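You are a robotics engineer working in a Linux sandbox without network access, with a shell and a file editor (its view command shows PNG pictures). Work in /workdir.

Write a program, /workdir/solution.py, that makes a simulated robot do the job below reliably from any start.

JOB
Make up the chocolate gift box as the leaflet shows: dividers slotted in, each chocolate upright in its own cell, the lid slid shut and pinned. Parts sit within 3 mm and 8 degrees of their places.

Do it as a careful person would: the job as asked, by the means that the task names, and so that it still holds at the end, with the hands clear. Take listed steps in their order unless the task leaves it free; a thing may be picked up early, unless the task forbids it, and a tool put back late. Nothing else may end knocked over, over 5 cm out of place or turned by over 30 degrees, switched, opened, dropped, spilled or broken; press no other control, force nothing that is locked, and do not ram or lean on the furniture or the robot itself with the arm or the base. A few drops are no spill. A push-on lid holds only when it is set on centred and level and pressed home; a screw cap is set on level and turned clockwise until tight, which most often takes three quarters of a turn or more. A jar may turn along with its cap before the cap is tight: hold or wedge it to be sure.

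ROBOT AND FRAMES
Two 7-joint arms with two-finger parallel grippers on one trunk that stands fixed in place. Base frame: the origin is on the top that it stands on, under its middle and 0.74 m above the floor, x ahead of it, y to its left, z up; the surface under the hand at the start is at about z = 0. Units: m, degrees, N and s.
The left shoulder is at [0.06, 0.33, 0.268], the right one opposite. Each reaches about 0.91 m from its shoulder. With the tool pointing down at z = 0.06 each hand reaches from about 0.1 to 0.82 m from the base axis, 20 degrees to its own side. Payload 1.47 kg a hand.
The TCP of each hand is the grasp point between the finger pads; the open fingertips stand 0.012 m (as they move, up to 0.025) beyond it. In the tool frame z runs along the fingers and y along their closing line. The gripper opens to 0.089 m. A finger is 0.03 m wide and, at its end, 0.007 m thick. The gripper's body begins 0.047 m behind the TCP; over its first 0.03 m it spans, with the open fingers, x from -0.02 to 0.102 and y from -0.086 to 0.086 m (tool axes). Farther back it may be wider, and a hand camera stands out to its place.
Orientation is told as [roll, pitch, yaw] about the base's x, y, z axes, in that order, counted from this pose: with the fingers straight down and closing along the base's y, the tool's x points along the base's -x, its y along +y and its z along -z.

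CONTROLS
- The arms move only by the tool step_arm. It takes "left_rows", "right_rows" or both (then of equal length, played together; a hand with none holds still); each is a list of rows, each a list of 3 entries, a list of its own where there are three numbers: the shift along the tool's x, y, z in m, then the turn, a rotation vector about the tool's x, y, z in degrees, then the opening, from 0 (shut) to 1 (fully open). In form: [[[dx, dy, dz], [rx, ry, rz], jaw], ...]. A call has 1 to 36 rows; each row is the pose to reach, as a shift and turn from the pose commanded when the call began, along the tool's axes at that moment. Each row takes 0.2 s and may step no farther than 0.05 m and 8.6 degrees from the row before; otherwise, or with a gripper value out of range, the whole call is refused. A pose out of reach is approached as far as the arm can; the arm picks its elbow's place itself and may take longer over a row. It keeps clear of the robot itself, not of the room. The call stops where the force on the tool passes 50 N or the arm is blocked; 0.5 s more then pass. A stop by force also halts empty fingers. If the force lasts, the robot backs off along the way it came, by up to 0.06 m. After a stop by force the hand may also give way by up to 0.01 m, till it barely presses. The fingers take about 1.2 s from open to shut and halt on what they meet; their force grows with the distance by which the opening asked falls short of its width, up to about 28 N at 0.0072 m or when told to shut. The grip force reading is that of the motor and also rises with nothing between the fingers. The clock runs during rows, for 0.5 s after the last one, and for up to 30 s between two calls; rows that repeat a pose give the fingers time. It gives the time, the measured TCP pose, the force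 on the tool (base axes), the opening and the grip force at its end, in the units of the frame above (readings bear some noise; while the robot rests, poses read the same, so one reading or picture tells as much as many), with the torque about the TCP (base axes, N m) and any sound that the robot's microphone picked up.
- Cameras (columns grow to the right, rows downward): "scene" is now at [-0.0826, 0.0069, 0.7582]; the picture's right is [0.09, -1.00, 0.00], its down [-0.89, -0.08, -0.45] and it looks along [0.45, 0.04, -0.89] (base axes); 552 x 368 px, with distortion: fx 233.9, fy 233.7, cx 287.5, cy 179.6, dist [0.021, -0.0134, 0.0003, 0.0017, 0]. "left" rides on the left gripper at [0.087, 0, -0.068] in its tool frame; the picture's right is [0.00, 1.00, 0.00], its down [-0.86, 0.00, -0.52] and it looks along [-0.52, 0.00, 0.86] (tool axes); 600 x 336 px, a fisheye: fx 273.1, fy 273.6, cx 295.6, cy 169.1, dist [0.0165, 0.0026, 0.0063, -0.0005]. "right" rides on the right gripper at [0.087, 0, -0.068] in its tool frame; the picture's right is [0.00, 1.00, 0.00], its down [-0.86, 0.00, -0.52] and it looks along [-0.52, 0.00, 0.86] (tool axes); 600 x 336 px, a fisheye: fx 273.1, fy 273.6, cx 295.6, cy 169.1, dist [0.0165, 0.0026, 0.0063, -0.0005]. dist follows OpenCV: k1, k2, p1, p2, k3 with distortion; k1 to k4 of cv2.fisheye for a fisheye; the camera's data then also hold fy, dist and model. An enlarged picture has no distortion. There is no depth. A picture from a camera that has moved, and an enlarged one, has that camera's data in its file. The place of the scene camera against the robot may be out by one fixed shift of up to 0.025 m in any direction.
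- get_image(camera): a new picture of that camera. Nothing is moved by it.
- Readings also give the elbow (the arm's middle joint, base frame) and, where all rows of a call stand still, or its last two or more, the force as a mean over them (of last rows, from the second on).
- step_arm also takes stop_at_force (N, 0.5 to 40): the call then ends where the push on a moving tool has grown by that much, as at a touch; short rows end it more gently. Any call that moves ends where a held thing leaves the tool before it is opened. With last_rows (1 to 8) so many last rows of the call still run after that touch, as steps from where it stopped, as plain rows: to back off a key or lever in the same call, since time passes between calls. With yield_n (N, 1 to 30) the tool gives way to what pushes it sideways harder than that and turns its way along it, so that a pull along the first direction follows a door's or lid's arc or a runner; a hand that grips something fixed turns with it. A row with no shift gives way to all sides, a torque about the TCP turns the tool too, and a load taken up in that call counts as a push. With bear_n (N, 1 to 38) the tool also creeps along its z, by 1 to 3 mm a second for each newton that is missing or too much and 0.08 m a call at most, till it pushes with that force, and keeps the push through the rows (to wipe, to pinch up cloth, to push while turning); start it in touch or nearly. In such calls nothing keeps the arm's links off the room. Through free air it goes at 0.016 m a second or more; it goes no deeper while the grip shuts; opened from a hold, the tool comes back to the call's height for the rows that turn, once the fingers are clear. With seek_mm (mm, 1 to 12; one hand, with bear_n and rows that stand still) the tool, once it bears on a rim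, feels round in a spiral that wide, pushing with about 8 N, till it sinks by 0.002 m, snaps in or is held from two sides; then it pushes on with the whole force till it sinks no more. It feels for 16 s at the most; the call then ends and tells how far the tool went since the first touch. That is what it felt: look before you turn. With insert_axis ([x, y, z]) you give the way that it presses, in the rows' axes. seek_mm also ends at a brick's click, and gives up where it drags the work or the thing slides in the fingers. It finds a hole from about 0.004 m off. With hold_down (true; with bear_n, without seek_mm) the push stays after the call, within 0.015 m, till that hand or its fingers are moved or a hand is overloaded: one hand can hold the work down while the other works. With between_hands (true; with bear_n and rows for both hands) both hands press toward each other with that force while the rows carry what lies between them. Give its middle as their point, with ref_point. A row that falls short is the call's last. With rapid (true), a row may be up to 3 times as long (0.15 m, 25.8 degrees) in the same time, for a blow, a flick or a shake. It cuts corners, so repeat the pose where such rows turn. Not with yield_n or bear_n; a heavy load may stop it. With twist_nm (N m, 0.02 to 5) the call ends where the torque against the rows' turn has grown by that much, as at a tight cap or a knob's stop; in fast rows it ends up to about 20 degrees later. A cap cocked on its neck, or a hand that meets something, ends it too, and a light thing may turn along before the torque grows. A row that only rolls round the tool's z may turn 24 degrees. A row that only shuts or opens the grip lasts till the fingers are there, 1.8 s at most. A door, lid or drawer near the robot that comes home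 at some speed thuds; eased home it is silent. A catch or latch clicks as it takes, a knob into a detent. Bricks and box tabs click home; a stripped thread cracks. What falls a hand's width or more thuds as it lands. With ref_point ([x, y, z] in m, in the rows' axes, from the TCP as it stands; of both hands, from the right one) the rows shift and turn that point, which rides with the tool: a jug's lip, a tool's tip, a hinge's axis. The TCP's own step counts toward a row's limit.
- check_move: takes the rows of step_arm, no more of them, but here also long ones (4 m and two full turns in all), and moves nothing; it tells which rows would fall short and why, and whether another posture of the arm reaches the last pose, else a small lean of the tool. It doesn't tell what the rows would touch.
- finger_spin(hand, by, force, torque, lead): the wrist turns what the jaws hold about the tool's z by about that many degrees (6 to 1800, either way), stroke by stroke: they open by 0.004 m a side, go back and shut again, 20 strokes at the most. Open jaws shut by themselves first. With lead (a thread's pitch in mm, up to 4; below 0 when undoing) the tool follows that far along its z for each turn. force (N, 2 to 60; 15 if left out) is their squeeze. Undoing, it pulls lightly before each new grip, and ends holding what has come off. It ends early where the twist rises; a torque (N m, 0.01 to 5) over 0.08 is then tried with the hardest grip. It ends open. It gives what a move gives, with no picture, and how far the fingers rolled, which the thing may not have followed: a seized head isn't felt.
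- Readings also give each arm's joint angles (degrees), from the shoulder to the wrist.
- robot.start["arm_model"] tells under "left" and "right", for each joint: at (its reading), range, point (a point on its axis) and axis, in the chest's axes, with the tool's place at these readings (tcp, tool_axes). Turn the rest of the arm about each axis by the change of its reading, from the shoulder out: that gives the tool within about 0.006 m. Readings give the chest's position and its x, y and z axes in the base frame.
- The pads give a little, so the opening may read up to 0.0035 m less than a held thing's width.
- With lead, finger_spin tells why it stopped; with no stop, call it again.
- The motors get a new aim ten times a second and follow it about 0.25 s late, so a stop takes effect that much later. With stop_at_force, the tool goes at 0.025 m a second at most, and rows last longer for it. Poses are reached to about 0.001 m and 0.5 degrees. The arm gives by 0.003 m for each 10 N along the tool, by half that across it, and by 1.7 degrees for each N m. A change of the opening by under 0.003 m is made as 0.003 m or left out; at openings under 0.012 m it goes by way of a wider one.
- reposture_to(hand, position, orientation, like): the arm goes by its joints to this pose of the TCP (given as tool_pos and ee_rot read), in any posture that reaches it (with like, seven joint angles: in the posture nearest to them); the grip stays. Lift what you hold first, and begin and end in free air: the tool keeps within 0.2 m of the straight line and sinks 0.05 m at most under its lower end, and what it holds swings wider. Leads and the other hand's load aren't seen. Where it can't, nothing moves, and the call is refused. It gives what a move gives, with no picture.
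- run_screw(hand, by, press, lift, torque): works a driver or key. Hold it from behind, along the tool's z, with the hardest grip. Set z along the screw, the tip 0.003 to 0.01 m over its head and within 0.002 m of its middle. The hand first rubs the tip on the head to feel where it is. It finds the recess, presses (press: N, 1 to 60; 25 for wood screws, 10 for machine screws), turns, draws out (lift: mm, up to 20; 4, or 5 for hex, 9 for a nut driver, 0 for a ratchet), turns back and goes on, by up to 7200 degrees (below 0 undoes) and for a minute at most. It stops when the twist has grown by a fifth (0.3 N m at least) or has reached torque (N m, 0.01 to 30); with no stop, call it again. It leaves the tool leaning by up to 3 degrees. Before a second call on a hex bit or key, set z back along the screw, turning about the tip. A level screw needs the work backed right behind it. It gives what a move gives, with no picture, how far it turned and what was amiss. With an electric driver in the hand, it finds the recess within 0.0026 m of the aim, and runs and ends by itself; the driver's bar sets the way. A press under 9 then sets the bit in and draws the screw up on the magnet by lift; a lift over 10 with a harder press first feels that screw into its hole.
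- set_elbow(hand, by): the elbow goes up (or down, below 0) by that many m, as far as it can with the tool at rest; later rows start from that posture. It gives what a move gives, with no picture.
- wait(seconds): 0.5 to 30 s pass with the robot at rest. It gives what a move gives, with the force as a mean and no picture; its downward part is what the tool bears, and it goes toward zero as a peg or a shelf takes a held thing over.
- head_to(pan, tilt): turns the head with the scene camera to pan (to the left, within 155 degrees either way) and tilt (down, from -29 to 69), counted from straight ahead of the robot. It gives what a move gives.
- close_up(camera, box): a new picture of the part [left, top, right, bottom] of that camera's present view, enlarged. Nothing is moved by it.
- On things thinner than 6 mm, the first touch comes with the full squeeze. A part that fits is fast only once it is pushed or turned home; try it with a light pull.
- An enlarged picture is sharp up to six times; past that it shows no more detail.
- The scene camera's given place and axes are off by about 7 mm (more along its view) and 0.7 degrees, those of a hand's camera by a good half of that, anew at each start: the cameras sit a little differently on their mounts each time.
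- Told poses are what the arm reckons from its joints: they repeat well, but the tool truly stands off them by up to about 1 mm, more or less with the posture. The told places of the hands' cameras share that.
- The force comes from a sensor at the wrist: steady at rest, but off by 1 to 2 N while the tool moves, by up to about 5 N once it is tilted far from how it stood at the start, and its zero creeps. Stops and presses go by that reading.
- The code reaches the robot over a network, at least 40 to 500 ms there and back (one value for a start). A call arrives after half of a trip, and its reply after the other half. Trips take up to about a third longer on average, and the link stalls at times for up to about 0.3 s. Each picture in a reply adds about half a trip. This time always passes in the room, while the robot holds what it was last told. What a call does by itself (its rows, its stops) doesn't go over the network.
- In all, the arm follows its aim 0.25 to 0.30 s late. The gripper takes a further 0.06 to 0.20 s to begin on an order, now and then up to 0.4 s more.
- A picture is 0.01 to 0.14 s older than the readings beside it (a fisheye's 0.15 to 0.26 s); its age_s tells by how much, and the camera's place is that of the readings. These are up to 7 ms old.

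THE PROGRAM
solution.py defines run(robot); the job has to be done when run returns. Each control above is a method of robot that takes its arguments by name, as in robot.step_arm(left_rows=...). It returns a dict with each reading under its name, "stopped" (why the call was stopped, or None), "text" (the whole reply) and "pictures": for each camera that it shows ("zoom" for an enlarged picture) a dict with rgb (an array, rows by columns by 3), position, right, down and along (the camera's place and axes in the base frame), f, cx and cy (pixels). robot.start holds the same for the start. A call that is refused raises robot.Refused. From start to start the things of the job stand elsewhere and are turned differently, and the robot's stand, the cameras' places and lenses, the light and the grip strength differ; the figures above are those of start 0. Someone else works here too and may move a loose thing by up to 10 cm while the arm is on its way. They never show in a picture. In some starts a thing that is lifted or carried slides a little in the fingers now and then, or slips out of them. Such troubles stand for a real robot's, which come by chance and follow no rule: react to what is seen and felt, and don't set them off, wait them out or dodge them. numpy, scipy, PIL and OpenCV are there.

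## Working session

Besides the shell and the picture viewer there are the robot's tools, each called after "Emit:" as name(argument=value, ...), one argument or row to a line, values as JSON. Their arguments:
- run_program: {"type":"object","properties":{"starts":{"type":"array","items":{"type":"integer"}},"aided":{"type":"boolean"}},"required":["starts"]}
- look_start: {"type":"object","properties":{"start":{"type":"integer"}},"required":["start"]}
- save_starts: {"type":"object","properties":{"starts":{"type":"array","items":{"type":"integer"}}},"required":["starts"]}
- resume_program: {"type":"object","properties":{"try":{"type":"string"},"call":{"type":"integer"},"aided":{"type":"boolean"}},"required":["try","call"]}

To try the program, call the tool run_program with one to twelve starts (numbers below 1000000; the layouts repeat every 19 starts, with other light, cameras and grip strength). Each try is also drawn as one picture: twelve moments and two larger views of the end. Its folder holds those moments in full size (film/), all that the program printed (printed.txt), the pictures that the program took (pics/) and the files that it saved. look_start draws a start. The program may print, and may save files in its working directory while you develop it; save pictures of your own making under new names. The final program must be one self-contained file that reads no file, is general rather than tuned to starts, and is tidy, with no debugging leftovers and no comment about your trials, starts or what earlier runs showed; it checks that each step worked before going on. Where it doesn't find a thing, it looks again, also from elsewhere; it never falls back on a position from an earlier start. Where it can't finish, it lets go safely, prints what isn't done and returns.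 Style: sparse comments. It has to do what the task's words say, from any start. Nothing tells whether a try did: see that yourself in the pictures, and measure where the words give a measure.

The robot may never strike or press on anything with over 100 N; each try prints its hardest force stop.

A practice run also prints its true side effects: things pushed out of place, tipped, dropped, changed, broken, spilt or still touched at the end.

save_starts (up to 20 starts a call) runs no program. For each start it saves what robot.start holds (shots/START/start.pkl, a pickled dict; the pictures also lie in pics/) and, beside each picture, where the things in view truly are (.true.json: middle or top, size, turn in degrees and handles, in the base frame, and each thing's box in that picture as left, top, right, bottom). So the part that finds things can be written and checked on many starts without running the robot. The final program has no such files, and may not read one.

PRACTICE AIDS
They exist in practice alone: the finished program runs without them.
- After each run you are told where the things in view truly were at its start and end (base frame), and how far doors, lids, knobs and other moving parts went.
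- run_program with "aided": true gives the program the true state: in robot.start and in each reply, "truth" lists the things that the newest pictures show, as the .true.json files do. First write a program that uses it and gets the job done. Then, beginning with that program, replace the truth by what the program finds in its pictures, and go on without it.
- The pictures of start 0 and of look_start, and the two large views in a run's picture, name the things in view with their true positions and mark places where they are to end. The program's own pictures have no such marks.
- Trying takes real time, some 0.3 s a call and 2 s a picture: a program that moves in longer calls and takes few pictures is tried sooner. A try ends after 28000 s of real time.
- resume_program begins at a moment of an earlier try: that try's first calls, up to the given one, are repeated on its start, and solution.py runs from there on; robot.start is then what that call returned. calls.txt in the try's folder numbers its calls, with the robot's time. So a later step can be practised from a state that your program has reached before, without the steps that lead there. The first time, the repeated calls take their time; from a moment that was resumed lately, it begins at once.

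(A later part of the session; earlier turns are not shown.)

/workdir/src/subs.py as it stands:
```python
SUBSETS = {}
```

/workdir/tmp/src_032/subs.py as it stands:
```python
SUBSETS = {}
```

```bash
cd /workdir && cat src/70_job.py src/80_run.py
```

```text
# ---------------------------------------------------------------- the job

# The fingertips stay above the dividers, at this height.
TIP_LEVEL = 25.9 * MM


def turns_of(T, step):
    return np.array([T @ flat_pose(0, 0, yaw) for yaw in range(0, 360, step)])


def finger_ends(poses, gap):
    points = hand_points(round(gap, 3))[0]
    return carried(poses, points[points[:, 2] > 0])


def wall_clearance(poses, gap):
    """How far the fingers stay from the box at these tool poses in its frame."""
    return BOX.shape.distance(finger_ends(poses, gap)).min(1)


def rail_grips():
    grips = Grips((0, 0, 43.7 * MM), 6.85 * MM, (0, 180), depths=(5,))
    grips.poses = np.concatenate([flat_pose(*rail) @ grips.poses for rail in ((0, 0.072, 0), (0, -0.072, 0), (-0.0766, 0, 90))])
    grips.costs = np.zeros(len(grips.poses))
    return grips


def righting_grips(thing):
    """Grips by which a chocolate can be stood up, then any."""
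    grips = Grips(-3 * MM * Z, 2 * thing.shape.radius, range(0, 360, 15), range(-180, 180, 5), (0, -5, 5, -9, 9), (4, 7))
    lean = np.clip(grips.lean, -35, 60)
    fall = (15 + grips.aside * np.sign(lean)) * np.sin(np.radians(abs(lean))) + grips.depth * np.cos(np.radians(lean)) - 8
    grips.costs = abs(grips.lean - lean) / 5 + np.maximum(fall, 0) / 3 + abs(grips.aside) / 10 + abs(lean) / 60 - grips.depth / 6
    yield grips
    yield from plain_grips(thing)


MIDDLE_GRIPS = Grips((0, 0, 0), 3 * MM, (0, 180), range(-30, 31, 10), (0,), (1.3, 0, -2, -4, -6))
MIDDLE_GRIPS.costs = abs(MIDDLE_GRIPS.lean) / 3 - MIDDLE_GRIPS.depth


def off_middle(grips):
    """How far from a divider's middle the fingertips are in these grips."""
    return abs(grips[..., 0, 3] + fingertip(0) * grips[..., 0, 2])


def fallen_grips(divider):
    """Grips from above all along a divider: best in the middle if it stands upright, else near an end."""
    roll = 90 * round(roll_of(divider.T) / 90)
    width, depths = (19.7 * MM, (1.3, 0.4, -0.5, -1.3)) if roll % 180 else (3 * MM, (1.3, -2, -5))
    grips, points = Grips((0, 0, 0), width, (0, 180), range(-40, 41, 10), (0, -15, 15), depths), grid(range(-72, 73, 8))
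    grips.poses = np.concatenate([pose(point, rot(-roll * X)) @ grips.poses for point in points])
    out = off_middle(grips.poses) / MM
    grips.costs = np.tile(abs(grips.lean) / 4 - grips.depth, len(points))
    grips.costs += np.where(out > 44, abs(out - 56) / 8, 12) if roll else np.where(out < 4, 0, 12 + out / 20)
    return grips


class Job(Handler):
    def __init__(self, robot):
        super().__init__(robot)
        self.done, self.attempt = {}, 0
        # The last two come of pictures that show too little to work with.
        self.troubles = Setback, robot.Refused, ValueError, cv2.error

    def lacking(self):
        return [kind for k, (kind, _) in enumerate(STEPS) if k not in self.done]

    def contents(self):
        return [Thing(BAR if kind is LID else kind, self.box.T @ place) for kind, place in self.done.values()]

    def loose(self, kind):
        """The thing of this kind that lies most freely, or another one after two attempts."""
        things = sorted(self.room.all(kind), key=lambda t: sum(self.room.headroom(t.middle[None], r, [t])[0] < 0 for r in (0.02, 0.03, 0.04)))
        if not things:
            raise Setback(f"no {kind.name} is to be seen")
        return things[self.attempt // 2 % len(things)]

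    def look_twice(self):
        """Looks closely where the survey shows too many of a kind, and behind the large things if it shows too few."""
        surplus = {kind: len(self.room.all(kind)) - self.lacking().count(kind) for kind in SMALL}
        doubtful = [kind for kind in SMALL if surplus[kind] > 0] + [BOX, RACK, HOLDER, LID, SLAB] * (min(surplus.values()) < 0)
        for thing in self.room.all(*doubtful):
            with contextlib.suppress(NoWay):
                self.views.append(self.look_down_on(thing, 0.08 if thing.kind in SMALL else 0.18))
        if doubtful:
            note("LOOK TWICE", {k.name: v for k, v in surplus.items() if v})
            self.take_stock()

    def free_hands(self):
        for hand in self.hands:
            if hand.T[2, 3] < 0.09:
                self.lift(hand)
        for hand in self.hands:
            if hand.load and hand.load.kind is LID:
                self.put_back(hand)
            elif hand.load:
                self.set_down(hand)

    def get_ready(self):
        """Frees the hands and finds everything anew."""
        self.free_hands()
        if self.left.table_tint is None:
            self.find_table()
        self.survey()
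        for hand in (self.left, self.right):
            if not hand.calibrated:
                self.calibrate(hand)
                self.take_stock()
        self.look_twice()
        self.with_either_hand(self.box, self.find_box)
        self.room.things += [thing for thing in self.contents() if thing.kind is BAR]

    def make_room(self):
        """Draws the box aside if the hands cannot get at all its cells or the lid's way into it is not free."""
        room, box = self.room, self.box
        way = np.concatenate([LID.shape.points + by for by in grid((80, 155), zs=[LEDGE / MM])])

        def roomy(T, spare):
            apart = min(norm((T[:3, 3] - hand.chain.shoulder)[:2]) for hand in self.hands)
            return apart > 0.245 + spare and room.headroom(apply(T, way), spare, room.all(BOX, *SMALL)).min() > 0

        def unhindered(T):
            return room.headroom(carried(np.array(between(box.T, T, 0.01)), BOX.shape.points) + 5 * MM * Z, 3 * MM, [box]).min() > 0

        if roomy(box.T, 10 * MM):
            return
        moves = sorted(itertools.product(range(-100, 101, 5), range(-100, 101, 5), range(-12, 13, 4)), key=lambda m: norm(np.multiply(m, (1, 1, 4))))
        places = (box.T @ flat_pose(x * MM, y * MM, yaw) for x, y, yaw in moves)
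        place = next((T for T in places if roomy(T, 18 * MM) and unhindered(T)), None)
        if place is not None:
            with contextlib.suppress(NoWay):
                self.drag(box, rail_grips(), place, 7 * MM)
                self.with_either_hand(box, self.find_box)

    def sight_load(self, hand, views, spread, **how):
        """Measures the held thing and the box in the same pictures; returns the thing."""
        held = Thing(hand.load.kind, hand.T @ hand.load.T)
        self.refit(views, held, spread, screens_of([self.box]), **how)
        self.refit(views, self.box, screens=screens_of([held, *self.contents()][held.kind is LID:]))
        hand.load.T = inv(hand.T) @ held.T
        check(held)
        return held

    # Dividers

    def read_rack(self):
        """Notes which dividers stand in the rack's slots; returns the picture of it."""
        rack = self.loose(RACK)
        view = self.look_down_on(rack, 0.13)
        rack.T = self.spot([view], RACK, range(0, 180, 5), rack.middle)[0].T
        self.refit([view], rack, ON_TABLE)
        self.room.forget(self.room.all(RACK_FULL, *DIVIDERS))
        self.room.things += filter(None, (divider_in(view, rack.T @ slot) for slot in SLOTS))
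        note("slot ", [t.kind.name for t in self.room.all(*DIVIDERS)])
        return view

    def fallen_divider(self, kind, rack_view):
        """Finds a divider that is neither in the rack nor in its place."""
        room, hand, rack = self.room, rack_view.hand, self.loose(RACK)
        known = room.all(BOX, RACK, HOLDER, LEAFLET, *DIVIDERS) + [Thing(BAR, lid.T) for lid in room.all(LID)] + self.contents()

        def from_beside(T, radius, distance, turn):
            return self.look(hand, T[:3, 3], radius, distance, (30, 20), lambda _, side: abs(wrap(side - heading(T[:3, 0]) - turn)) / 15)

        T, _ = find_stray([*self.views, rack_view, from_beside(rack.T, 0.2, 0.32, 90 * (-1) ** self.attempt)], kind, known)
        hand = self.hands_for(T[:3, 3])[0]
        views = [self.look(hand, T[:3, 3], 0.12, 0.25, (0, 10)), *(from_beside(T, 0.12, 0.25, turn) for turn in (90, -90))]
        T, share = find_stray(views, kind, known)
        note("FALLEN", mm(T)[:3], "roll %.0f share %.2f" % (roll_of(T), share))
        if share < 0.55:
            raise Setback(f"the {kind.name} is nowhere to be seen")
        # The fingers will set a slight roll right; and the survey may have taken bits of it for small things.
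        divider = Thing(kind, T @ pose(axes=rot(-np.clip(wrap(roll_of(T), 90), -15, 15) * X)))
        room.forget(thing for thing in room.all(*SMALL) if norm((apply(T, grid(range(-65, 66, 5))) - thing.middle)[:, :2]).min() < 15 * MM)
        room.things.append(divider)
        check(divider)
        return divider

    def take_fallen(self, divider):
        grips = fallen_grips(divider)
        upright, flat = abs(roll_of(divider.T)) < 45, grips.width > 5 * MM
        hand, grip = self.approach(divider, grips, (7 if flat else 14) * MM)
        self.grasp(hand, divider, grip @ pose(flat * MM * Z), grips.width, 4.5 * MM)
        if upright and off_middle(grip) < 4 * MM:
            return hand
        if not upright and off_middle(grip) > 44 * MM:
            return self.hand_over(hand, MIDDLE_GRIPS.poses[MIDDLE_GRIPS.costs.argmin()])
        raise Setback(f"the {divider.kind.name} has to be taken anew where there is more room")

    def take_divider(self, kind, places):
        view = self.read_rack()
        if len(self.room.all(kind)) < self.lacking().count(kind) and (self.attempt < 3 or not self.room.all(kind)):
            return self.take_fallen(self.fallen_divider(kind, view))
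        divider = self.room.all(kind)[self.attempt // 2 % len(self.room.all(kind))]
        hand, grip = self.approach(divider, MIDDLE_GRIPS, 17 * MM, [self.box.T @ places])
        view = hand.picture(np.array([0, -0.2, 1]), 25)
        self.refit([view], divider, STANDING, screens_of(self.room.all(RACK)), 1.5 * MM, grid(range(-2, 3)))
        self.grasp(hand, divider, grip, MIDDLE_GRIPS.width, MIDDLE_GRIPS.width)
        return hand

    def slot_divider(self, kind, place):
        places = turns_of(place, 180)
        hand = self.take_divider(kind, places)
        place = places[self.reach(hand, self.box.T @ places @ inv(hand.load.T), above=0.065)]
        hand.rest()

        def sight(end_in_view=True):
            view = hand.picture(np.array([0, -0.03, 1]), 33)
            held = Thing(kind, fit_edges([view], kind.shape, hand.T @ hand.load.T, PINCHED, MM)[0])
            if end_in_view and norm(slide := slide_of(view, held)) > 1.8 * MM:
                note("  SLIDE", slide[0] * 1e3)
                hand.load.T = inv(hand.T) @ held.T @ pose(slide)
            held = self.sight_load(hand, [view], PINCHED, reach=MM, shifts=grid((0, -1, 1), zs=(0, -2, -4)) if end_in_view else grid())
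            note("  rel", mm(inv(self.box.T @ place) @ held.T))
            return moved_with(hand.T, held.T, self.box.T @ place)

        hand.move(shifted(sight(), 0.048 * Z), step=0.004, stop_at_force=3)
        goal = sight()
        for k in range(8):
            left = hand.T[2, 3] - goal[2, 3]
            if k % 2:
                here = hand.T
                hand.move(*[turned(shifted(here, (0.7 + 0.15 * k) * MM * toward(a) - MM * Z), 0.3 * math.sin(a / 35) * Z, here[:3, 3])
                            for a in range(0, 720, 45)], here)
                goal = shifted(here, -left * Z)
            else:
                left += 2 * MM * (k > 0)
                hand.move(shifted(goal, left * Z))
            heights = np.r_[np.arange(left, min(left - 4 * MM, 0.029), -MM), np.arange(min(left - 4 * MM, 0.029), -4 * MM, -1.5 * MM)]
            hand.move(*[shifted(goal, h * Z) for h in heights], stop_at_force=3)
            note("down", k, "left %.1f" % ((hand.T[2, 3] - goal[2, 3]) / MM))
            if hand.T[2, 3] - goal[2, 3] < min(3 + 3 * k, 12) * MM:
                self.let_go(hand, 8 * MM)
                return hand
            goal = sight(hand.T[2, 3] - goal[2, 3] > 0.028)
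        raise Setback(f"the {kind.name} does not go into its slots")

    def seat_divider(self, hand, divider, place):
        """Presses down on the half of a divider that stands higher."""
        top = max(apply(divider.T, grid((-45, 45), zs=(9.85,))), key=lambda point: point[2])
        self.push(hand, top + 5 * MM * Z, (0.022 - top[2] - 5 * MM) * Z, heading(divider.T[:3, 0]) + np.array([0, 180]), 8)

    # Chocolates

    def tightness(self, poses, gap, ample):
        """A cost for how near the fingers come to the walls and the packed chocolates, at these tool poses in the box's frame."""
        clearances = [wall_clearance(poses, gap)]
        clearances += [kind.shape.distance(finger_ends(inv(place) @ poses, gap)).min(1) for kind, place in self.done.values() if kind in HOLDS]
        return np.where(clearances[0] > 0.3 * MM, np.maximum(0, ample - np.array(clearances)).sum(0) / MM, np.inf)

    def cell_poses(self, place, held, width):
        """Tool poses in the box's frame for letting a chocolate go above its place, and their costs."""
        poses = turns_of(shifted(place, 11.5 * MM * Z), 5) @ inv(held)
        poses[:, 2, 3] = np.maximum(poses[:, 2, 3], TIP_LEVEL + fingertip(width))
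        return poses, self.tightness(poses, width + 2 * MM, 5 * MM)

    def packing_grips(self, thing, place):
        """For each hand, the grips by which it can put a chocolate straight into its cell."""
        shape, z = thing.shape, HOLDS[thing.kind] - WAIST
        width = 2 * max(np.interp(z, shape.z, shape.r), shape.r[shape.z > z].max())
        for hand in self.hands_for(thing.middle) * (thing.tilt < 35):
            grips = Grips(z * Z, width, range(0, 360, 10), (0,), (0, -3, 3, -7, 7, -10, 10))
            grips.hand = hand
            for k, aside in enumerate(grips.aside[:7]):
                poses, costs = self.cell_poses(place, inv(grips.poses[k]), width)
                fine = np.isfinite(costs)
                reached = np.isfinite(self.postures(hand, self.box.T @ poses[fine])[:, 0])
                grips.costs[grips.aside == aside] = abs(aside) / 4 + min(costs[fine][reached], default=np.inf)
            yield grips

    def pack_chocolate(self, kind, place):
        steady = math.degrees(math.atan2(kind.shape.r[0], WAIST)) - 12
        hand = self.take_upright(self.loose(kind), lambda thing: self.packing_grips(thing, place), righting_grips,
                                 lambda tilt: tilt / 5 if tilt < steady else 12 + abs(tilt - 100) / 10)
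        poses, costs = self.cell_poses(place, hand.load.T, hand.opening)
        goal = poses[self.reach(hand, self.box.T @ poses, costs, HOVER)]
        hand.rest()
        self.sight_load(hand, [hand.picture(np.array([0, 0.05, 1]), 33)], (2 * MM, 2 * MM, 0.7 * MM, 2, 2, 0.01))
        miss = (place - goal @ hand.load.T)[:3, 3] * (1, 1, 0) + MISPLACE()
        goals = np.array([shifted(goal, share * miss) for share in np.linspace(1, 0, 6)])
        goal = goals[np.minimum(wall_clearance(goals, hand.opening + 2 * MM), 0.3 * MM).argmax()]
        note("  miss", miss * 1e3, "clear", wall_clearance(goal[None], hand.opening + 2 * MM) * 1e3)
        left = self.lower(hand, self.box.T @ goal, 0.035, 2)
        note("  left", round(left * 1e3, 1), mm(inv(self.box.T @ place) @ hand.T @ hand.load.T)[:3])
        if left > 5 * MM:
            raise Setback(f"the {kind.name} does not go into its cell")
        self.let_go(hand, 2 * MM)
        return hand

    def centre_chocolate(self, hand, thing, place):
        """Pinches a chocolate's top and draws it to the middle of its cell."""
        z = TIP_LEVEL - place[2, 3]
        grips = Grips(z * Z, 2 * np.interp(z, thing.shape.z, thing.shape.r), range(0, 360, 15), (0,), range(-12, 13, 2))
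        miss = (inv(self.box.T) @ thing.T - place)[:3, 3] * (1, 1, 0)
        poses, gap = shifted(place, miss) @ grips.poses, grips.width + 3 * MM
        costs = self.tightness(poses, gap, 2 * MM) + self.tightness(place @ grips.poses, gap, 2 * MM) + (grips.aside / 8) ** 2
        k = self.reach(hand, self.box.T @ poses, costs - 2 * abs(poses[:, :3, 1] @ unit(miss)), HOVER, gap)
        if self.lower(hand, self.box.T @ poses[k], 0.025, 2) < 3 * MM:
            hand.jaws(grips.width - 6 * MM, dwell=3)
            note("pinch", thing.kind.name, grips.aside[k], miss @ poses[k][:3, :3] * 1e3, round(grips.width, 4), hand.opening, hand.squeeze, hand.force)
            hand.move(self.box.T @ place @ grips.poses[k], step=MM)
            note("  drawn", hand.opening, hand.squeeze, hand.force)
            hand.jaws(gap, dwell=3)
        self.lift(hand)

    # Lid and pin

    def take_lid(self, place):
        self.room.forget(self.room.all(RACK_FULL))
        lid = self.loose(LID)
        view = self.look_down_on(lid, 0.14)
        lid.T = self.spot([view], LID, range(0, 360, 4), lid.middle)[0].T
        along = heading(lid.T[:3, 1])
        views = [view, self.look(view.hand, lid.middle, 0.12, 0.25, (30, 20), lambda _, side: abs(wrap(side - along, 180)) / 15)]
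        # One that has been dropped may lean on something.
        lid.T, _ = best_of(fit_edges(views, LID.shape, lid.T @ turned(np.eye(4), pitch * Y, (PIN_X, 0, 0.015)), (3 * MM, 3 * MM, 3 * MM, 1, 3, 2))
                           for pitch in range(-8, 33, 4))
        note("LID", mm(lid.T), round(_, 2))
        if lid.tilt < 1.5:
            lid.T = flat_pose(*lid.T[:2, 3], heading(lid.T[:3, 0]))
        self.refit(views, lid, ON_TABLE)
        check(lid)
        grips = Grips((PIN_X, 0, 4 * MM), 11.1 * MM, (90, 270), range(-30, 31, 5), (0,), np.arange(0, -8, -1.3))
        grips.costs = abs(grips.lean) / 3 - grips.depth + np.where(15 * np.sin(np.radians(abs(grips.lean))) + grips.depth < 0.1, 0, np.inf)
        hand, grip = self.approach(lid, grips, 14 * MM, [[self.box.T @ shifted(place, by)] for by in grid((0, 152), zs=(0, 30))])
        self.refit([hand.picture(np.array([0, -0.1, 1]), 33)], lid, STANDING)
        self.grasp(hand, lid, grip, grips.width, grips.width)
        return hand

    def slide_lid(self, kind, place):
        """Sets the lid's front edge on the ledge in the mouth of the grooves and pushes it home."""
        hand = self.take_lid(place)
        load = hand.load

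        def at(out, up=0, dip=0, aside=0):
            lid = shifted(place, np.array([out, aside, up]) * MM)
            return self.box.T @ turned(lid, -dip * Y, apply(lid, -0.0755 * X)) @ inv(load.T)

        def sight():
            views = [hand.picture_of(apply(hand.T @ load.T, x * X), 0.09) for x in (0.05, -0.09)]
            self.sight_load(hand, views, (MM, MM, MM, 0.5, 1, 0.5), shifts=grid(ys=(0, -4, 4), zs=(0, -4)))

        self.reach(hand, [at(149, 0, 2)], above=0.03)
        hand.rest()
        for aside in (0, 1.2, -1.2, 2.4, -2.4):
            sight()
            hand.move(at(149, 9, 2, aside), step=0.005)
            if self.lower(hand, at(149, -1, 2, aside), force=2) < 3.5 * MM:
                break
            hand.move(at(149, 9, 2, aside))
        else:
            raise Setback("the lid does not come down on its ledge")
        way = [(140, -0.5, 2), (125, 0, 1), (100,), (80,), (60,)]
        for k, stage in enumerate(way):
            before = self.box.middle
            stuck = hand.move(at(*stage), step=0.004, stop_at_force=8)
            view = hand.picture_of(apply(self.box.T, (0.04, 0, 0.04)), 0.09)
            self.refit([view], self.box, screens=screens_of([Thing(BAR, hand.T @ load.T), *self.contents()]),
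                       shifts=grid(range(-24, 1, 4)), least=0)
            note("lid", stage[0], hand.force, mm(inv(self.box.T @ place) @ hand.T @ load.T))
            if stuck or norm(self.box.middle - before) > 6 * MM:
                hand.move(*[at(*stage) for stage in way[k::-1]], at(155, 0, 2), step=0.005, stop_at_force=15)
                raise Setback("the lid sticks in its grooves")
        # Loose between the fingers, the lid finds its own height.
        hand.load = None
        hand.jaws(hand.opening + 5 * MM, dwell=3)
        hand.move(at(-4), step=0.004, stop_at_force=8)
        note("lid home", hand.force, hand.opening)
        self.let_go(hand, 6 * MM)
        self.room.things.append(Thing(BAR, self.box.T @ place))
        return hand

    def push_lid(self, hand, lid, place):
        out = offset(self.box.T @ place, lid.T)[0]
        self.push(hand, apply(lid.T, (0.091, 0, 0.012)), -(out + 6 * MM) * lid.T[:3, 0], heading(lid.T[:3, 1]) + np.array([0, 180]), 8)

    def set_pin(self, kind, place):
        grips = Grips(-2 * MM * Z, 18 * MM, range(0, 360, 15), range(-35, 21, 5), (0, -4, 4, -7, 7, -10, 10), (3, 5))
        grips.costs = abs(grips.lean) / 30 + abs(grips.aside) / 5 - grips.depth / 3
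        hand = self.take_upright(self.loose(PIN), lambda pin: [grips], plain_grips, lambda tilt: abs(tilt - 78) / 5)
        places = turns_of(shifted(place, 9 * MM * Z), 10)
        poses = self.box.T @ places @ inv(hand.load.T)
        place = places[self.reach(hand, poses, self.crowding(poses, hand.opening + 8 * MM), 0.04)]
        hand.rest()
        held = self.sight_load(hand, [hand.picture(Z, 33)], (2 * MM, 2 * MM, 0.7 * MM, 4, 4, 0.01))
        goal = moved_with(hand.T, held.T, self.box.T @ place)
        for aside in grid((0, 2.5, -2.5, 5, -5)):
            trial = shifted(goal, rot(heading(goal[:3, 0]) * Z) @ aside)
            hand.move(shifted(trial, 0.028 * Z), step=0.01)
            left = self.lower(hand, trial, 0.03)
            note("pin left", round(left * 1e3, 1), hand.force)
            if left < 5 * MM:
                self.let_go(hand, 8 * MM)
                return hand
            hand.move(shifted(trial, 0.028 * Z), step=0.01)
        raise Setback("the pin does not go into its hole")

    def press_pin(self, hand, pin, place):
        self.push(hand, apply(pin.T, 0.012 * Z), (place[2, 3] - pin.T[2, 3] - 7 * MM) * Z, range(0, 360, 15), 8)

    # The steps

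    def measure(self, hand, kind, place):
        """The part as it sits at its place in the box, or None if it is not there."""
        diagonal = heading(self.box.T[:3, 0]) + 45
        target = apply(self.box.T, place[:3, 3] * (0.5, 0.5, 1) + 0.04 * X * (kind is LID))
        views = []
        for _ in range(2):
            views.append(self.look(hand, target, 0.105, 0.22, (20, 12), lambda eye, side: abs(wrap(side - diagonal, 90)) / 10
                                   + sum(40 * (0.15 - norm(eye - view.eye)) for view in views)))
        part = Thing(BAR if kind is LID else kind, self.box.T @ place)
        self.refit(views, self.box, screens=screens_of([part, *self.contents()]), shifts=grid((0, -4, 4), (0, -4, 4)))
        part.T = self.box.T @ place
        if kind in DIVIDERS:
            spread, shifts = (0.5 * MM, 0.5 * MM, 2 * MM, 2, 3, 0.3), grid(zs=range(0, 21, 3))
        elif kind is LID:
            spread, shifts = (3 * MM, MM, 0.5 * MM, 0.3, 0.3, 0.3), grid(range(0, 61, 3))
        elif kind is PIN:
            spread, shifts = (MM, MM, 3 * MM, 2, 2, 0.01), grid(zs=range(0, 16, 3))
        else:
            spread, shifts = (3 * MM, 3 * MM, 0.3 * MM, 1, 1, 0.01), grid(range(-6, 7, 3), range(-6, 7, 3))
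        least = 0.44 if kind in SMALL else 0.78 if kind is LID else 0.55
        with contextlib.suppress(Setback):
            self.refit(views, part, spread, screens_of([self.box, *self.contents()]), 2.5 * MM, shifts, least)
            note("CHECK", kind.name, mm(inv(self.box.T @ place) @ part.T))
            check(part)
            return part
        return None

    def settle(self, hand, kind, place):
        """Tells whether the part is in the box, and nudges it to its place if it is a little off."""
        nudge = {LONG: self.seat_divider, SHORT: self.seat_divider, LID: self.push_lid, PIN: self.press_pin}.get(kind, self.centre_chocolate)
        for allowed in (1.8, 1.8, 2.2, 2.6, 3):
            part = self.measure(hand, kind, place)
            if part is None:
                return False
            ends = grid((-60, 60)) if kind in DIVIDERS else grid()
            if norm(apply(part.T, ends) - apply(self.box.T @ place, ends)).max() < allowed * MM:
                return True
            nudge(hand, part, place)
        raise Setback(f"the {kind.name} does not sit in its place")

    def add(self, kind, place, again):
        put_in = {LONG: self.slot_divider, SHORT: self.slot_divider, LID: self.slide_lid, PIN: self.set_pin}.get(kind, self.pack_chocolate)
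        if self.attempt or not self.done:
            self.get_ready()
        if (again or self.attempt) and self.settle(self.hands_for(self.box.middle)[self.attempt % 2], kind, place):
            return
        if kind is not PIN:
            self.make_room()
        if not self.settle(put_in(kind, place), kind, place):
            raise Setback(f"the {kind.name} is not to be seen in its place")

    def take_step(self, k):
        """Gets a part into its place, or sees that it still is there; tells whether that worked."""
        again = self.done.pop(k, None)
        for self.attempt in range(8):
            try:
                note("STEP", STEPS[k][0].name, mm(STEPS[k][1])[:2], "again" * bool(again))
                self.add(*STEPS[k], again)
            except self.troubles as setback:
                print(f"Setback with the {STEPS[k][0].name}: {setback}.")
            else:
                self.done[k] = STEPS[k]
                return True
        return False

    def work(self):
        # Before the lid goes on, the chocolates are looked over once more, from the corners inward.
        chocolates = sorted((k for k, (kind, _) in enumerate(STEPS) if kind in HOLDS), key=lambda k: -norm(STEPS[k][1][:2, 3]))
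        *filling, lid, pin = range(len(STEPS))
        return all(self.take_step(k) for k in (*filling, *chocolates, lid, pin))

    def withdraw(self):
        with contextlib.suppress(*self.troubles):
            self.free_hands()
        for hand in self.hands:
            with contextlib.suppress(*self.troubles):
                if hand.load:
                    self.lower(hand, shifted(hand.aim, -hand.aim[2, 3] * Z), 1.0)
                    self.let_go(hand, 10 * MM)
                self.park(hand)
def run(robot):
    job = Job(robot)
    try:
        job.work()
    finally:
        job.withdraw()
    if job.lacking():
        print("The job is not done. Not in place:", ", ".join(kind.name for kind in job.lacking()))
    else:
        print("The gift box is made up.")
```

```bash
cd /workdir && cat ed.py subs.py clean.py build.sh src/dbg0.py src/e9.py src/e12.py sb.sh lg.sh tl.sh off.py; cat tmp/l.py
```

```text
def sub(f,*pairs):
    f='/workdir/src/'+f; s=open(f).read()
    for a,b in zip(pairs[::2],pairs[1::2]):
        assert s.count(a)==1,(s.count(a),a); s=s.replace(a,b)
    open(f,'w').write(s)
def span(f,a,b,new):
    f='/workdir/src/'+f; s=open(f).read(); i=s.index(a); j=s.index(b,i) if b else len(s); open(f,'w').write(s[:i]+new+s[j:])
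# subs.py start:steps ... -> src/subs.py (which steps to run on which start) and build
import sys,pickle,os
d={round(pickle.load(open(f"shots/{a.split(':')[0]}/start.pkl",'rb'))['left_tool_pos'][0],4):eval('['+a.split(':')[1]+']') for a in sys.argv[1:]}
open('src/subs.py','w').write(f'SUBSETS = {d}\n'); os.system('./build.sh src/dbg0.py src/subs.py src/e9.py')
# clean.py: builds the final solution.py (no notes, no checks)
import ast,os
os.system('./build.sh >/dev/null')
s=open('solution.py').read().replace(' + MISPLACE()',''); lines=s.split('\n'); drop=set()
for n in ast.walk(ast.parse(s)):
    if isinstance(n,ast.Expr) and isinstance(n.value,ast.Call) and getattr(n.value.func,'id','') in('note','check'): drop|=set(range(n.lineno-1,n.end_lineno))
s='\n'.join(l for k,l in enumerate(lines) if k not in drop); compile(s,'solution.py','exec'); open('solution.py','w').write(s); print(s.count('\n'),'lines')
#!/bin/bash
# build.sh [exp.py ...]: concatenates the parts (and experiment overrides) into solution.py
cd /workdir; : > solution.py; first=1
for f in src/[0-9][0-9]_*.py "$@"; do [ $first = 1 ] || printf '\n\n' >> solution.py; first=0; cat $f >> solution.py; done
python3 -m py_compile solution.py && wc -l solution.py
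cat src/[0-9][0-9]_*.py > lib.py
import time, pickle
np.set_printoptions(precision=2, suppress=True, linewidth=200)
_log = open('log.txt', 'w', buffering=1); _t0 = time.time(); SPY = None
def note(*a): _log.write('%4.0f %4.0f ' % (SPY.last['time_s'] if SPY else 0, time.time() - _t0) + ' '.join(str(x) for x in a) + '\n')
def mm(T): return offset(np.eye(4), T) * [1e3, 1e3, 1e3, 1, 1, 1]
class Spy:
    def __init__(s, robot):
        global SPY
        s.r = robot; s.start = robot.start; s.Refused = robot.Refused; s.truth = robot.start.get('truth'); s.last = robot.start; SPY = s; s.n = 0; s.seen = {}
    def __getattr__(s, n):
        def f(**k):
            try: r = getattr(s.r, n)(**k)
            except s.Refused as e:
                note('REFUSED', n, str(e)[:200], k.get('hand'), np.array(k.get('position', 0)), np.array(k.get('like', 0))); raise
            s.n += 1
            if 'time_s' in r: s.last = r
            if r.get('truth'): s.truth = r['truth']; s.seen.update({(t['name'], tuple(np.round(t['centre'], 2))): t for t in s.truth})
            if r.get('stopped'): note('  stop', n, s.n, r['stopped'].split(';')[0][:110].replace('the force on the tool changed by as much as was asked', 'touch'))
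            return r
        return f
_picture = Hand.picture; _count = itertools.count()
def picture(h, *a):
    v = _picture(h, *a); v.number = next(_count)
    rgb = np.uint8(np.clip(np.round(v.rgb), 0, 255))
    pickle.dump(dict(jpg=cv2.imencode('.png', rgb[:, :, ::-1], [cv2.IMWRITE_PNG_COMPRESSION, 1])[1], told=v.told, f=v.f, centre=v.centre, tool=h.T, opening=h.opening, side=h.side,
                     q=h.q, T=v.T, mount=h.mount, tint=h.table_tint, truth=SPY.truth, call=SPY.n, tag=' '.join(f.name for f in __import__('traceback').extract_stack()[-9:-1])), open('v%03d.pkl' % v.number, 'wb'))
    return v
Hand.picture = picture; TAG = ['']
_init = View.__init__
def init(v, hand, p): _init(v, hand, p); v.rgb = np.asarray(p['rgb'])
View.__init__ = init
def check(t):
    if not SPY.truth: return
    word = {'lid': 'lid', 'pin': 'pin', 'box': 'box'}.get(t.kind.name, t.kind.name + ('' if 'div' in t.kind.name else ' choc'))
    c = [u for u in SPY.truth if word in u['name'] and 'holder' not in u['name']]
    if c:
        u = min(c, key=lambda u: norm(np.array(u['centre']) - t.middle))
        note('   true-est', t.kind.name, (u['centre'] - t.middle) * 1e3, 'tilt', u['tilt'], round(t.tilt), 'dyaw %.1f' % wrap(u['yaw'] - heading(t.T[:3, 0]), 90) if t.kind not in SMALL else '')
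MISPLACE = lambda: 0
import os, traceback
def print(*a): note('SETBACK', *[str(x).split(': ', 1)[-1] for x in a], traceback.format_exc() if not isinstance(sys.exc_info()[1], (Setback, SPY.Refused)) else '')
import sys
def run(robot):
    key = round(robot.start['left_tool_pos'][0], 4)
    job = Job(Spy(robot)); note(os.getcwd(), robot.start['left_tool_pos'])
    try:
        if key in SUBSETS:
            STEPS[:] = [STEPS[k] for k in SUBSETS[key]]; Job.look_twice = lambda s: None
            all(job.take_step(k) for k in range(len(STEPS)))
        else: job.work()
        job.withdraw()
    except Exception: note('CRASH', traceback.format_exc())
    note('end', 'NOT DONE' if job.lacking() else 'done', len(job.done))
import os, traceback
def drop(hand, goal, dist):
    path = between(hand.aim, goal, 0.035)
    k = int(dist / norm((path[1] - path[0])[:3, 3]))
    rows = hand.rows(path[:k + 3]); 
    for r in list(rows.values())[0][min(k, len(path) - 1):]: r[2] = 0.3
    hand.load = None; hand.gap = 0.3 * FULL_OPENING
    hand.read(hand.robot.step_arm(**rows)); hand.aim = hand.T; hand.jaws(0.03); hand.rest(1.5)
    raise Setback('DROPPED')
def run(robot):
    rng = np.random.default_rng(int(robot.start['left_tool_pos'][0] * 1e4))
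    STEPS[:] = STEPS[:4] + STEPS[13:]; Job.look_twice = lambda s: None
    job = Job(Spy(robot))
    def dropping(take):
        def f(s, *a):
            hand = take(s, *a); kind, place = s.to_do[0]
            if s.attempt: return hand
            if kind is LID: drop(hand, shifted(job.box.T @ place @ inv(hand.load.T), 0.03 * Z + job.box.T[:3, 0] * rng.uniform(0.13, 0.16) + X * rng.uniform(-.015, .015)), 1)
            goal = min(job.box.T @ turns_of(place, 180) @ inv(hand.load.T), key=lambda T: norm(offset(T, hand.T)[3:]))
            drop(hand, shifted(goal, 0.065 * Z), rng.choice([0, 0.04, 0.08, 0.12, 0.2, 0.3]))
        return f
    Job.take_divider = dropping(Job.take_divider); Job.take_lid = dropping(Job.take_lid)
    try: job.work()
    except Exception: note('CRASH', traceback.format_exc())
    note('end', 'NOT DONE' if job.to_do else 'done', len(job.done))
#!/bin/bash
# sb.sh 018 : setbacks of all starts of a run
for r in runs/$1_*; do echo "== ${r#runs/}"; ./lg.sh ${r#runs/} 'SETBACK|GAVE|CRASH|Error| end |TWICE' 110 | sed 's/SETBACK //' | uniq -c -f1 | sed -E 's/^ +1 //; s/^ +([0-9]+) /\1x /'; done
#!/bin/bash
# lg.sh run [pattern] : log without the survey lines
grep -vE "^ *[0-9]+ +[0-9]+ (box|leaflet|rack|lid|slab|pin holder|moss|toadstool|acorn|pin|snowdrop|stump) [0-9.]+ \[[^]]*\]$|box_in|slot " runs/$1/log.txt | grep -E "${2:-.}" | sed -E 's/^ *([0-9]+) +[0-9]+ /\1 /; s/  +/ /g' | cut -c1-${3:-170}
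#!/bin/bash
# tl.sh run t1 t2 [width]: log between robot times
./lg.sh $1 . ${4:-150} | awk -v a=$2 -v b=$3 '$1>=a && $1<=b'
from lib import *
import pickle,glob,time,sys
from truth import truth
np.set_printoptions(precision=2,suppress=True,linewidth=180)
class FH:
    def __init__(s): s.mount=np.eye(4); s.white=None; s.q=None; s.E=np.eye(4)
    def error(s,q): return s.E
def load(f,h):
    p,tool,tr=pickle.load(open(f,'rb'))[:3]; h.T=pose(*tool); h.opening=p.get('opening',.0888); v=View(h,p); v.rgb=p['rgb']; v.name=f.split('/')[-1][:-4]; v.truth=tr; return v
def draw(v,items,out=None):
    im=v.rgb[:,:,::-1].copy()
    for T,sh in items:
        P=apply(T,sh.points); P=P[v.sees(P,[(a,b.blocks) for a,b in items])]
        for p in v.project(P): cv2.circle(im,tuple(np.round(p*16).astype(int)),10,(0,255,0),-1,cv2.LINE_AA,4)
    cv2.imwrite(out or f'/workdir/tmp/fit_{v.name}.png',im)
def mm(T): return offset(np.eye(4),T)*[1e3,1e3,1e3,1,1,1]
import lib
def note(*a): print(*a)
lib.note=note; lib.mm=mm
HANDS={}
def loadv(f,own=True):
    d=pickle.load(open(f,'rb')); h=FH() if own else HANDS.setdefault((f.rsplit('/',1)[0],d['side']),FH())
    h.T=d['tool']; h.opening=d['opening']; h.mount=d['mount']; h.table_tint=d['tint']; h.side=d['side']; T=d['told']; h.q=d.get('q'); h.E=d['T']@inv(T@h.mount) if 'T' in d else np.eye(4)
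    rgb=cv2.imdecode(d['jpg'],1)[:,:,::-1]
    v=View(h,dict(rgb=rgb,position=T[:3,3],right=T[:3,0],down=T[:3,1],along=T[:3,2],f=d['f'],cx=d['centre'][0],cy=d['centre'][1]))
    v.tool=h.T; v.opening=h.opening; v.extra=d.get('extra'); v.pads=d.get('pads',np.eye(4)); v.rgb=rgb; v.name=f.split('/')[-1][:-4]; v.truth=d['truth']; v.tag=d['tag']; v.call=d['call']; v.file=f; return v
class Fake:
    class Refused(Exception): pass
    def __init__(s,n): s.start=pickle.load(open(f'/workdir/shots/{n}/start.pkl','rb'))
def world(run,first,last,n):
    """a Job with the room as the saved survey views first..last show it"""
    j=Job(Fake(n)); vs=[loadv(f'runs/{run}/v{k:03d}.pkl') for k in (1,3)]
    (_,j.room.low[1]),j.room.high=table_extent(vs,j.room)
    j.views=[loadv(f'runs/{run}/v{k:03d}.pkl') for k in range(first,last+1)]
    o=lib.note; lib.note=lambda *a:0; j.take_stock(); lib.note=o
    for h in j.hands: h.q=j.parking(h); h.T=h.aim=h.chain.forward(h.q)[0][0]
    return j
def tags(run,word):
    return [int(f[-7:-4]) for f in sorted(glob.glob(f'runs/{run}/v*.pkl')) if word in pickle.load(open(f,'rb'))['tag']]
def dry(j):
    """makes the job's hands move without a robot"""
    for h in j.hands:
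        def swing(goal,q,splits=3,h=h): h.q=q; h.T=h.aim=goal
        def move(*goals,h=h,**k):
            for g in goals:
                for T in between(h.aim,g,.02):
                    q,ok=h.chain.solve(T,h.q); h.q=q[0]; h.T=h.aim=T
        h.swing=swing; h.move=move; h.rest=lambda *a:0; h.can_reach=lambda g:True
        def jaws(gap,dwell=1,h=h): h.gap=h.opening=gap
        h.jaws=jaws
    return j
def first_world(run):
    t=tags(run,'overview'); return dry(world(run,t[0],t[3],int(run.split('start')[1])%19))
RUNS=['026_start%d'%s for s in (38,39,40,60,42,43,45,46,47,48,49,52)]+['021_start%d'%s for s in (6,12,13,15,16,17,18)]
KINDS={k.name:k for k in vars(lib).values() if isinstance(k,Kind)}
def layout(n):
    th,low,high=pickle.load(open('/workdir/tmp/worlds.pkl','rb'))[n]
    j=dry(Job(Fake(n))); j.room.low,j.room.high=low,high; j.room.things=[Thing(KINDS[a],T) for a,T in th]; j.box=j.room.things[0]
    if j.box.T[1,0]>0: j.box.T=j.box.T@flat_pose(0,0,180)
    for h in j.hands: h.q=j.parking(h); h.T=h.aim=h.chain.tool_at(h.q)
    return j
from off import *
lib.note=lambda *a:print(a[1],end=' ')
def test(run,ks,kind,packed):
    views=[loadv(f'runs/{run}/v{k:03d}.pkl') for k in ks]; tr=views[-1].truth
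    box=[t for t in tr if 'box' in t['name']][0]; B=Thing(BOX,flat_pose(*box['centre'][:2],box['yaw']))
    B.T=fit_edges(views,BOX.shape,B.T,NEARLY)[0]
    known=[B]+[Thing(STEPS[i][0],B.T@STEPS[i][1]) for i in packed]; t0=time.time()
    T,share=find_among(views,kind,known,apply(B.T,grid(range(-78,79,2),range(-74,75,2),range(16,52,2))))
    th=Thing(kind,T); u=min([t for t in tr if kind.name+' choc' in t['name']] or [box],key=lambda t:norm(t['centre']-th.middle))
    print(run,kind.name,'share %.2f'%share,apply(inv(B.T),th.middle)*1e3,'err',(u['centre']-th.middle)*1e3,'tilt',round(th.tilt),u['tilt'],'%.1fs'%(time.time()-t0),flush=True)
if __name__=='__main__':
  for run in ('032_start188','031_start117'):
    m=tags(run,'measure')
    for a in (-4,-8): test(run,m[a:][:4],STUMP,range(11))
    test(run,m[-2:],STUMP,range(11))
  for run in ('026_start52','027_start70'):
    m=tags(run,'measure')
    for i in (4,6,7,8,9): test(run,m[18:22],STEPS[i][0],[k for k in range(11) if k!=i])
    print('none:')
    for kind in SMALL[1:]: test(run,m[16:20],kind,range(10))
```

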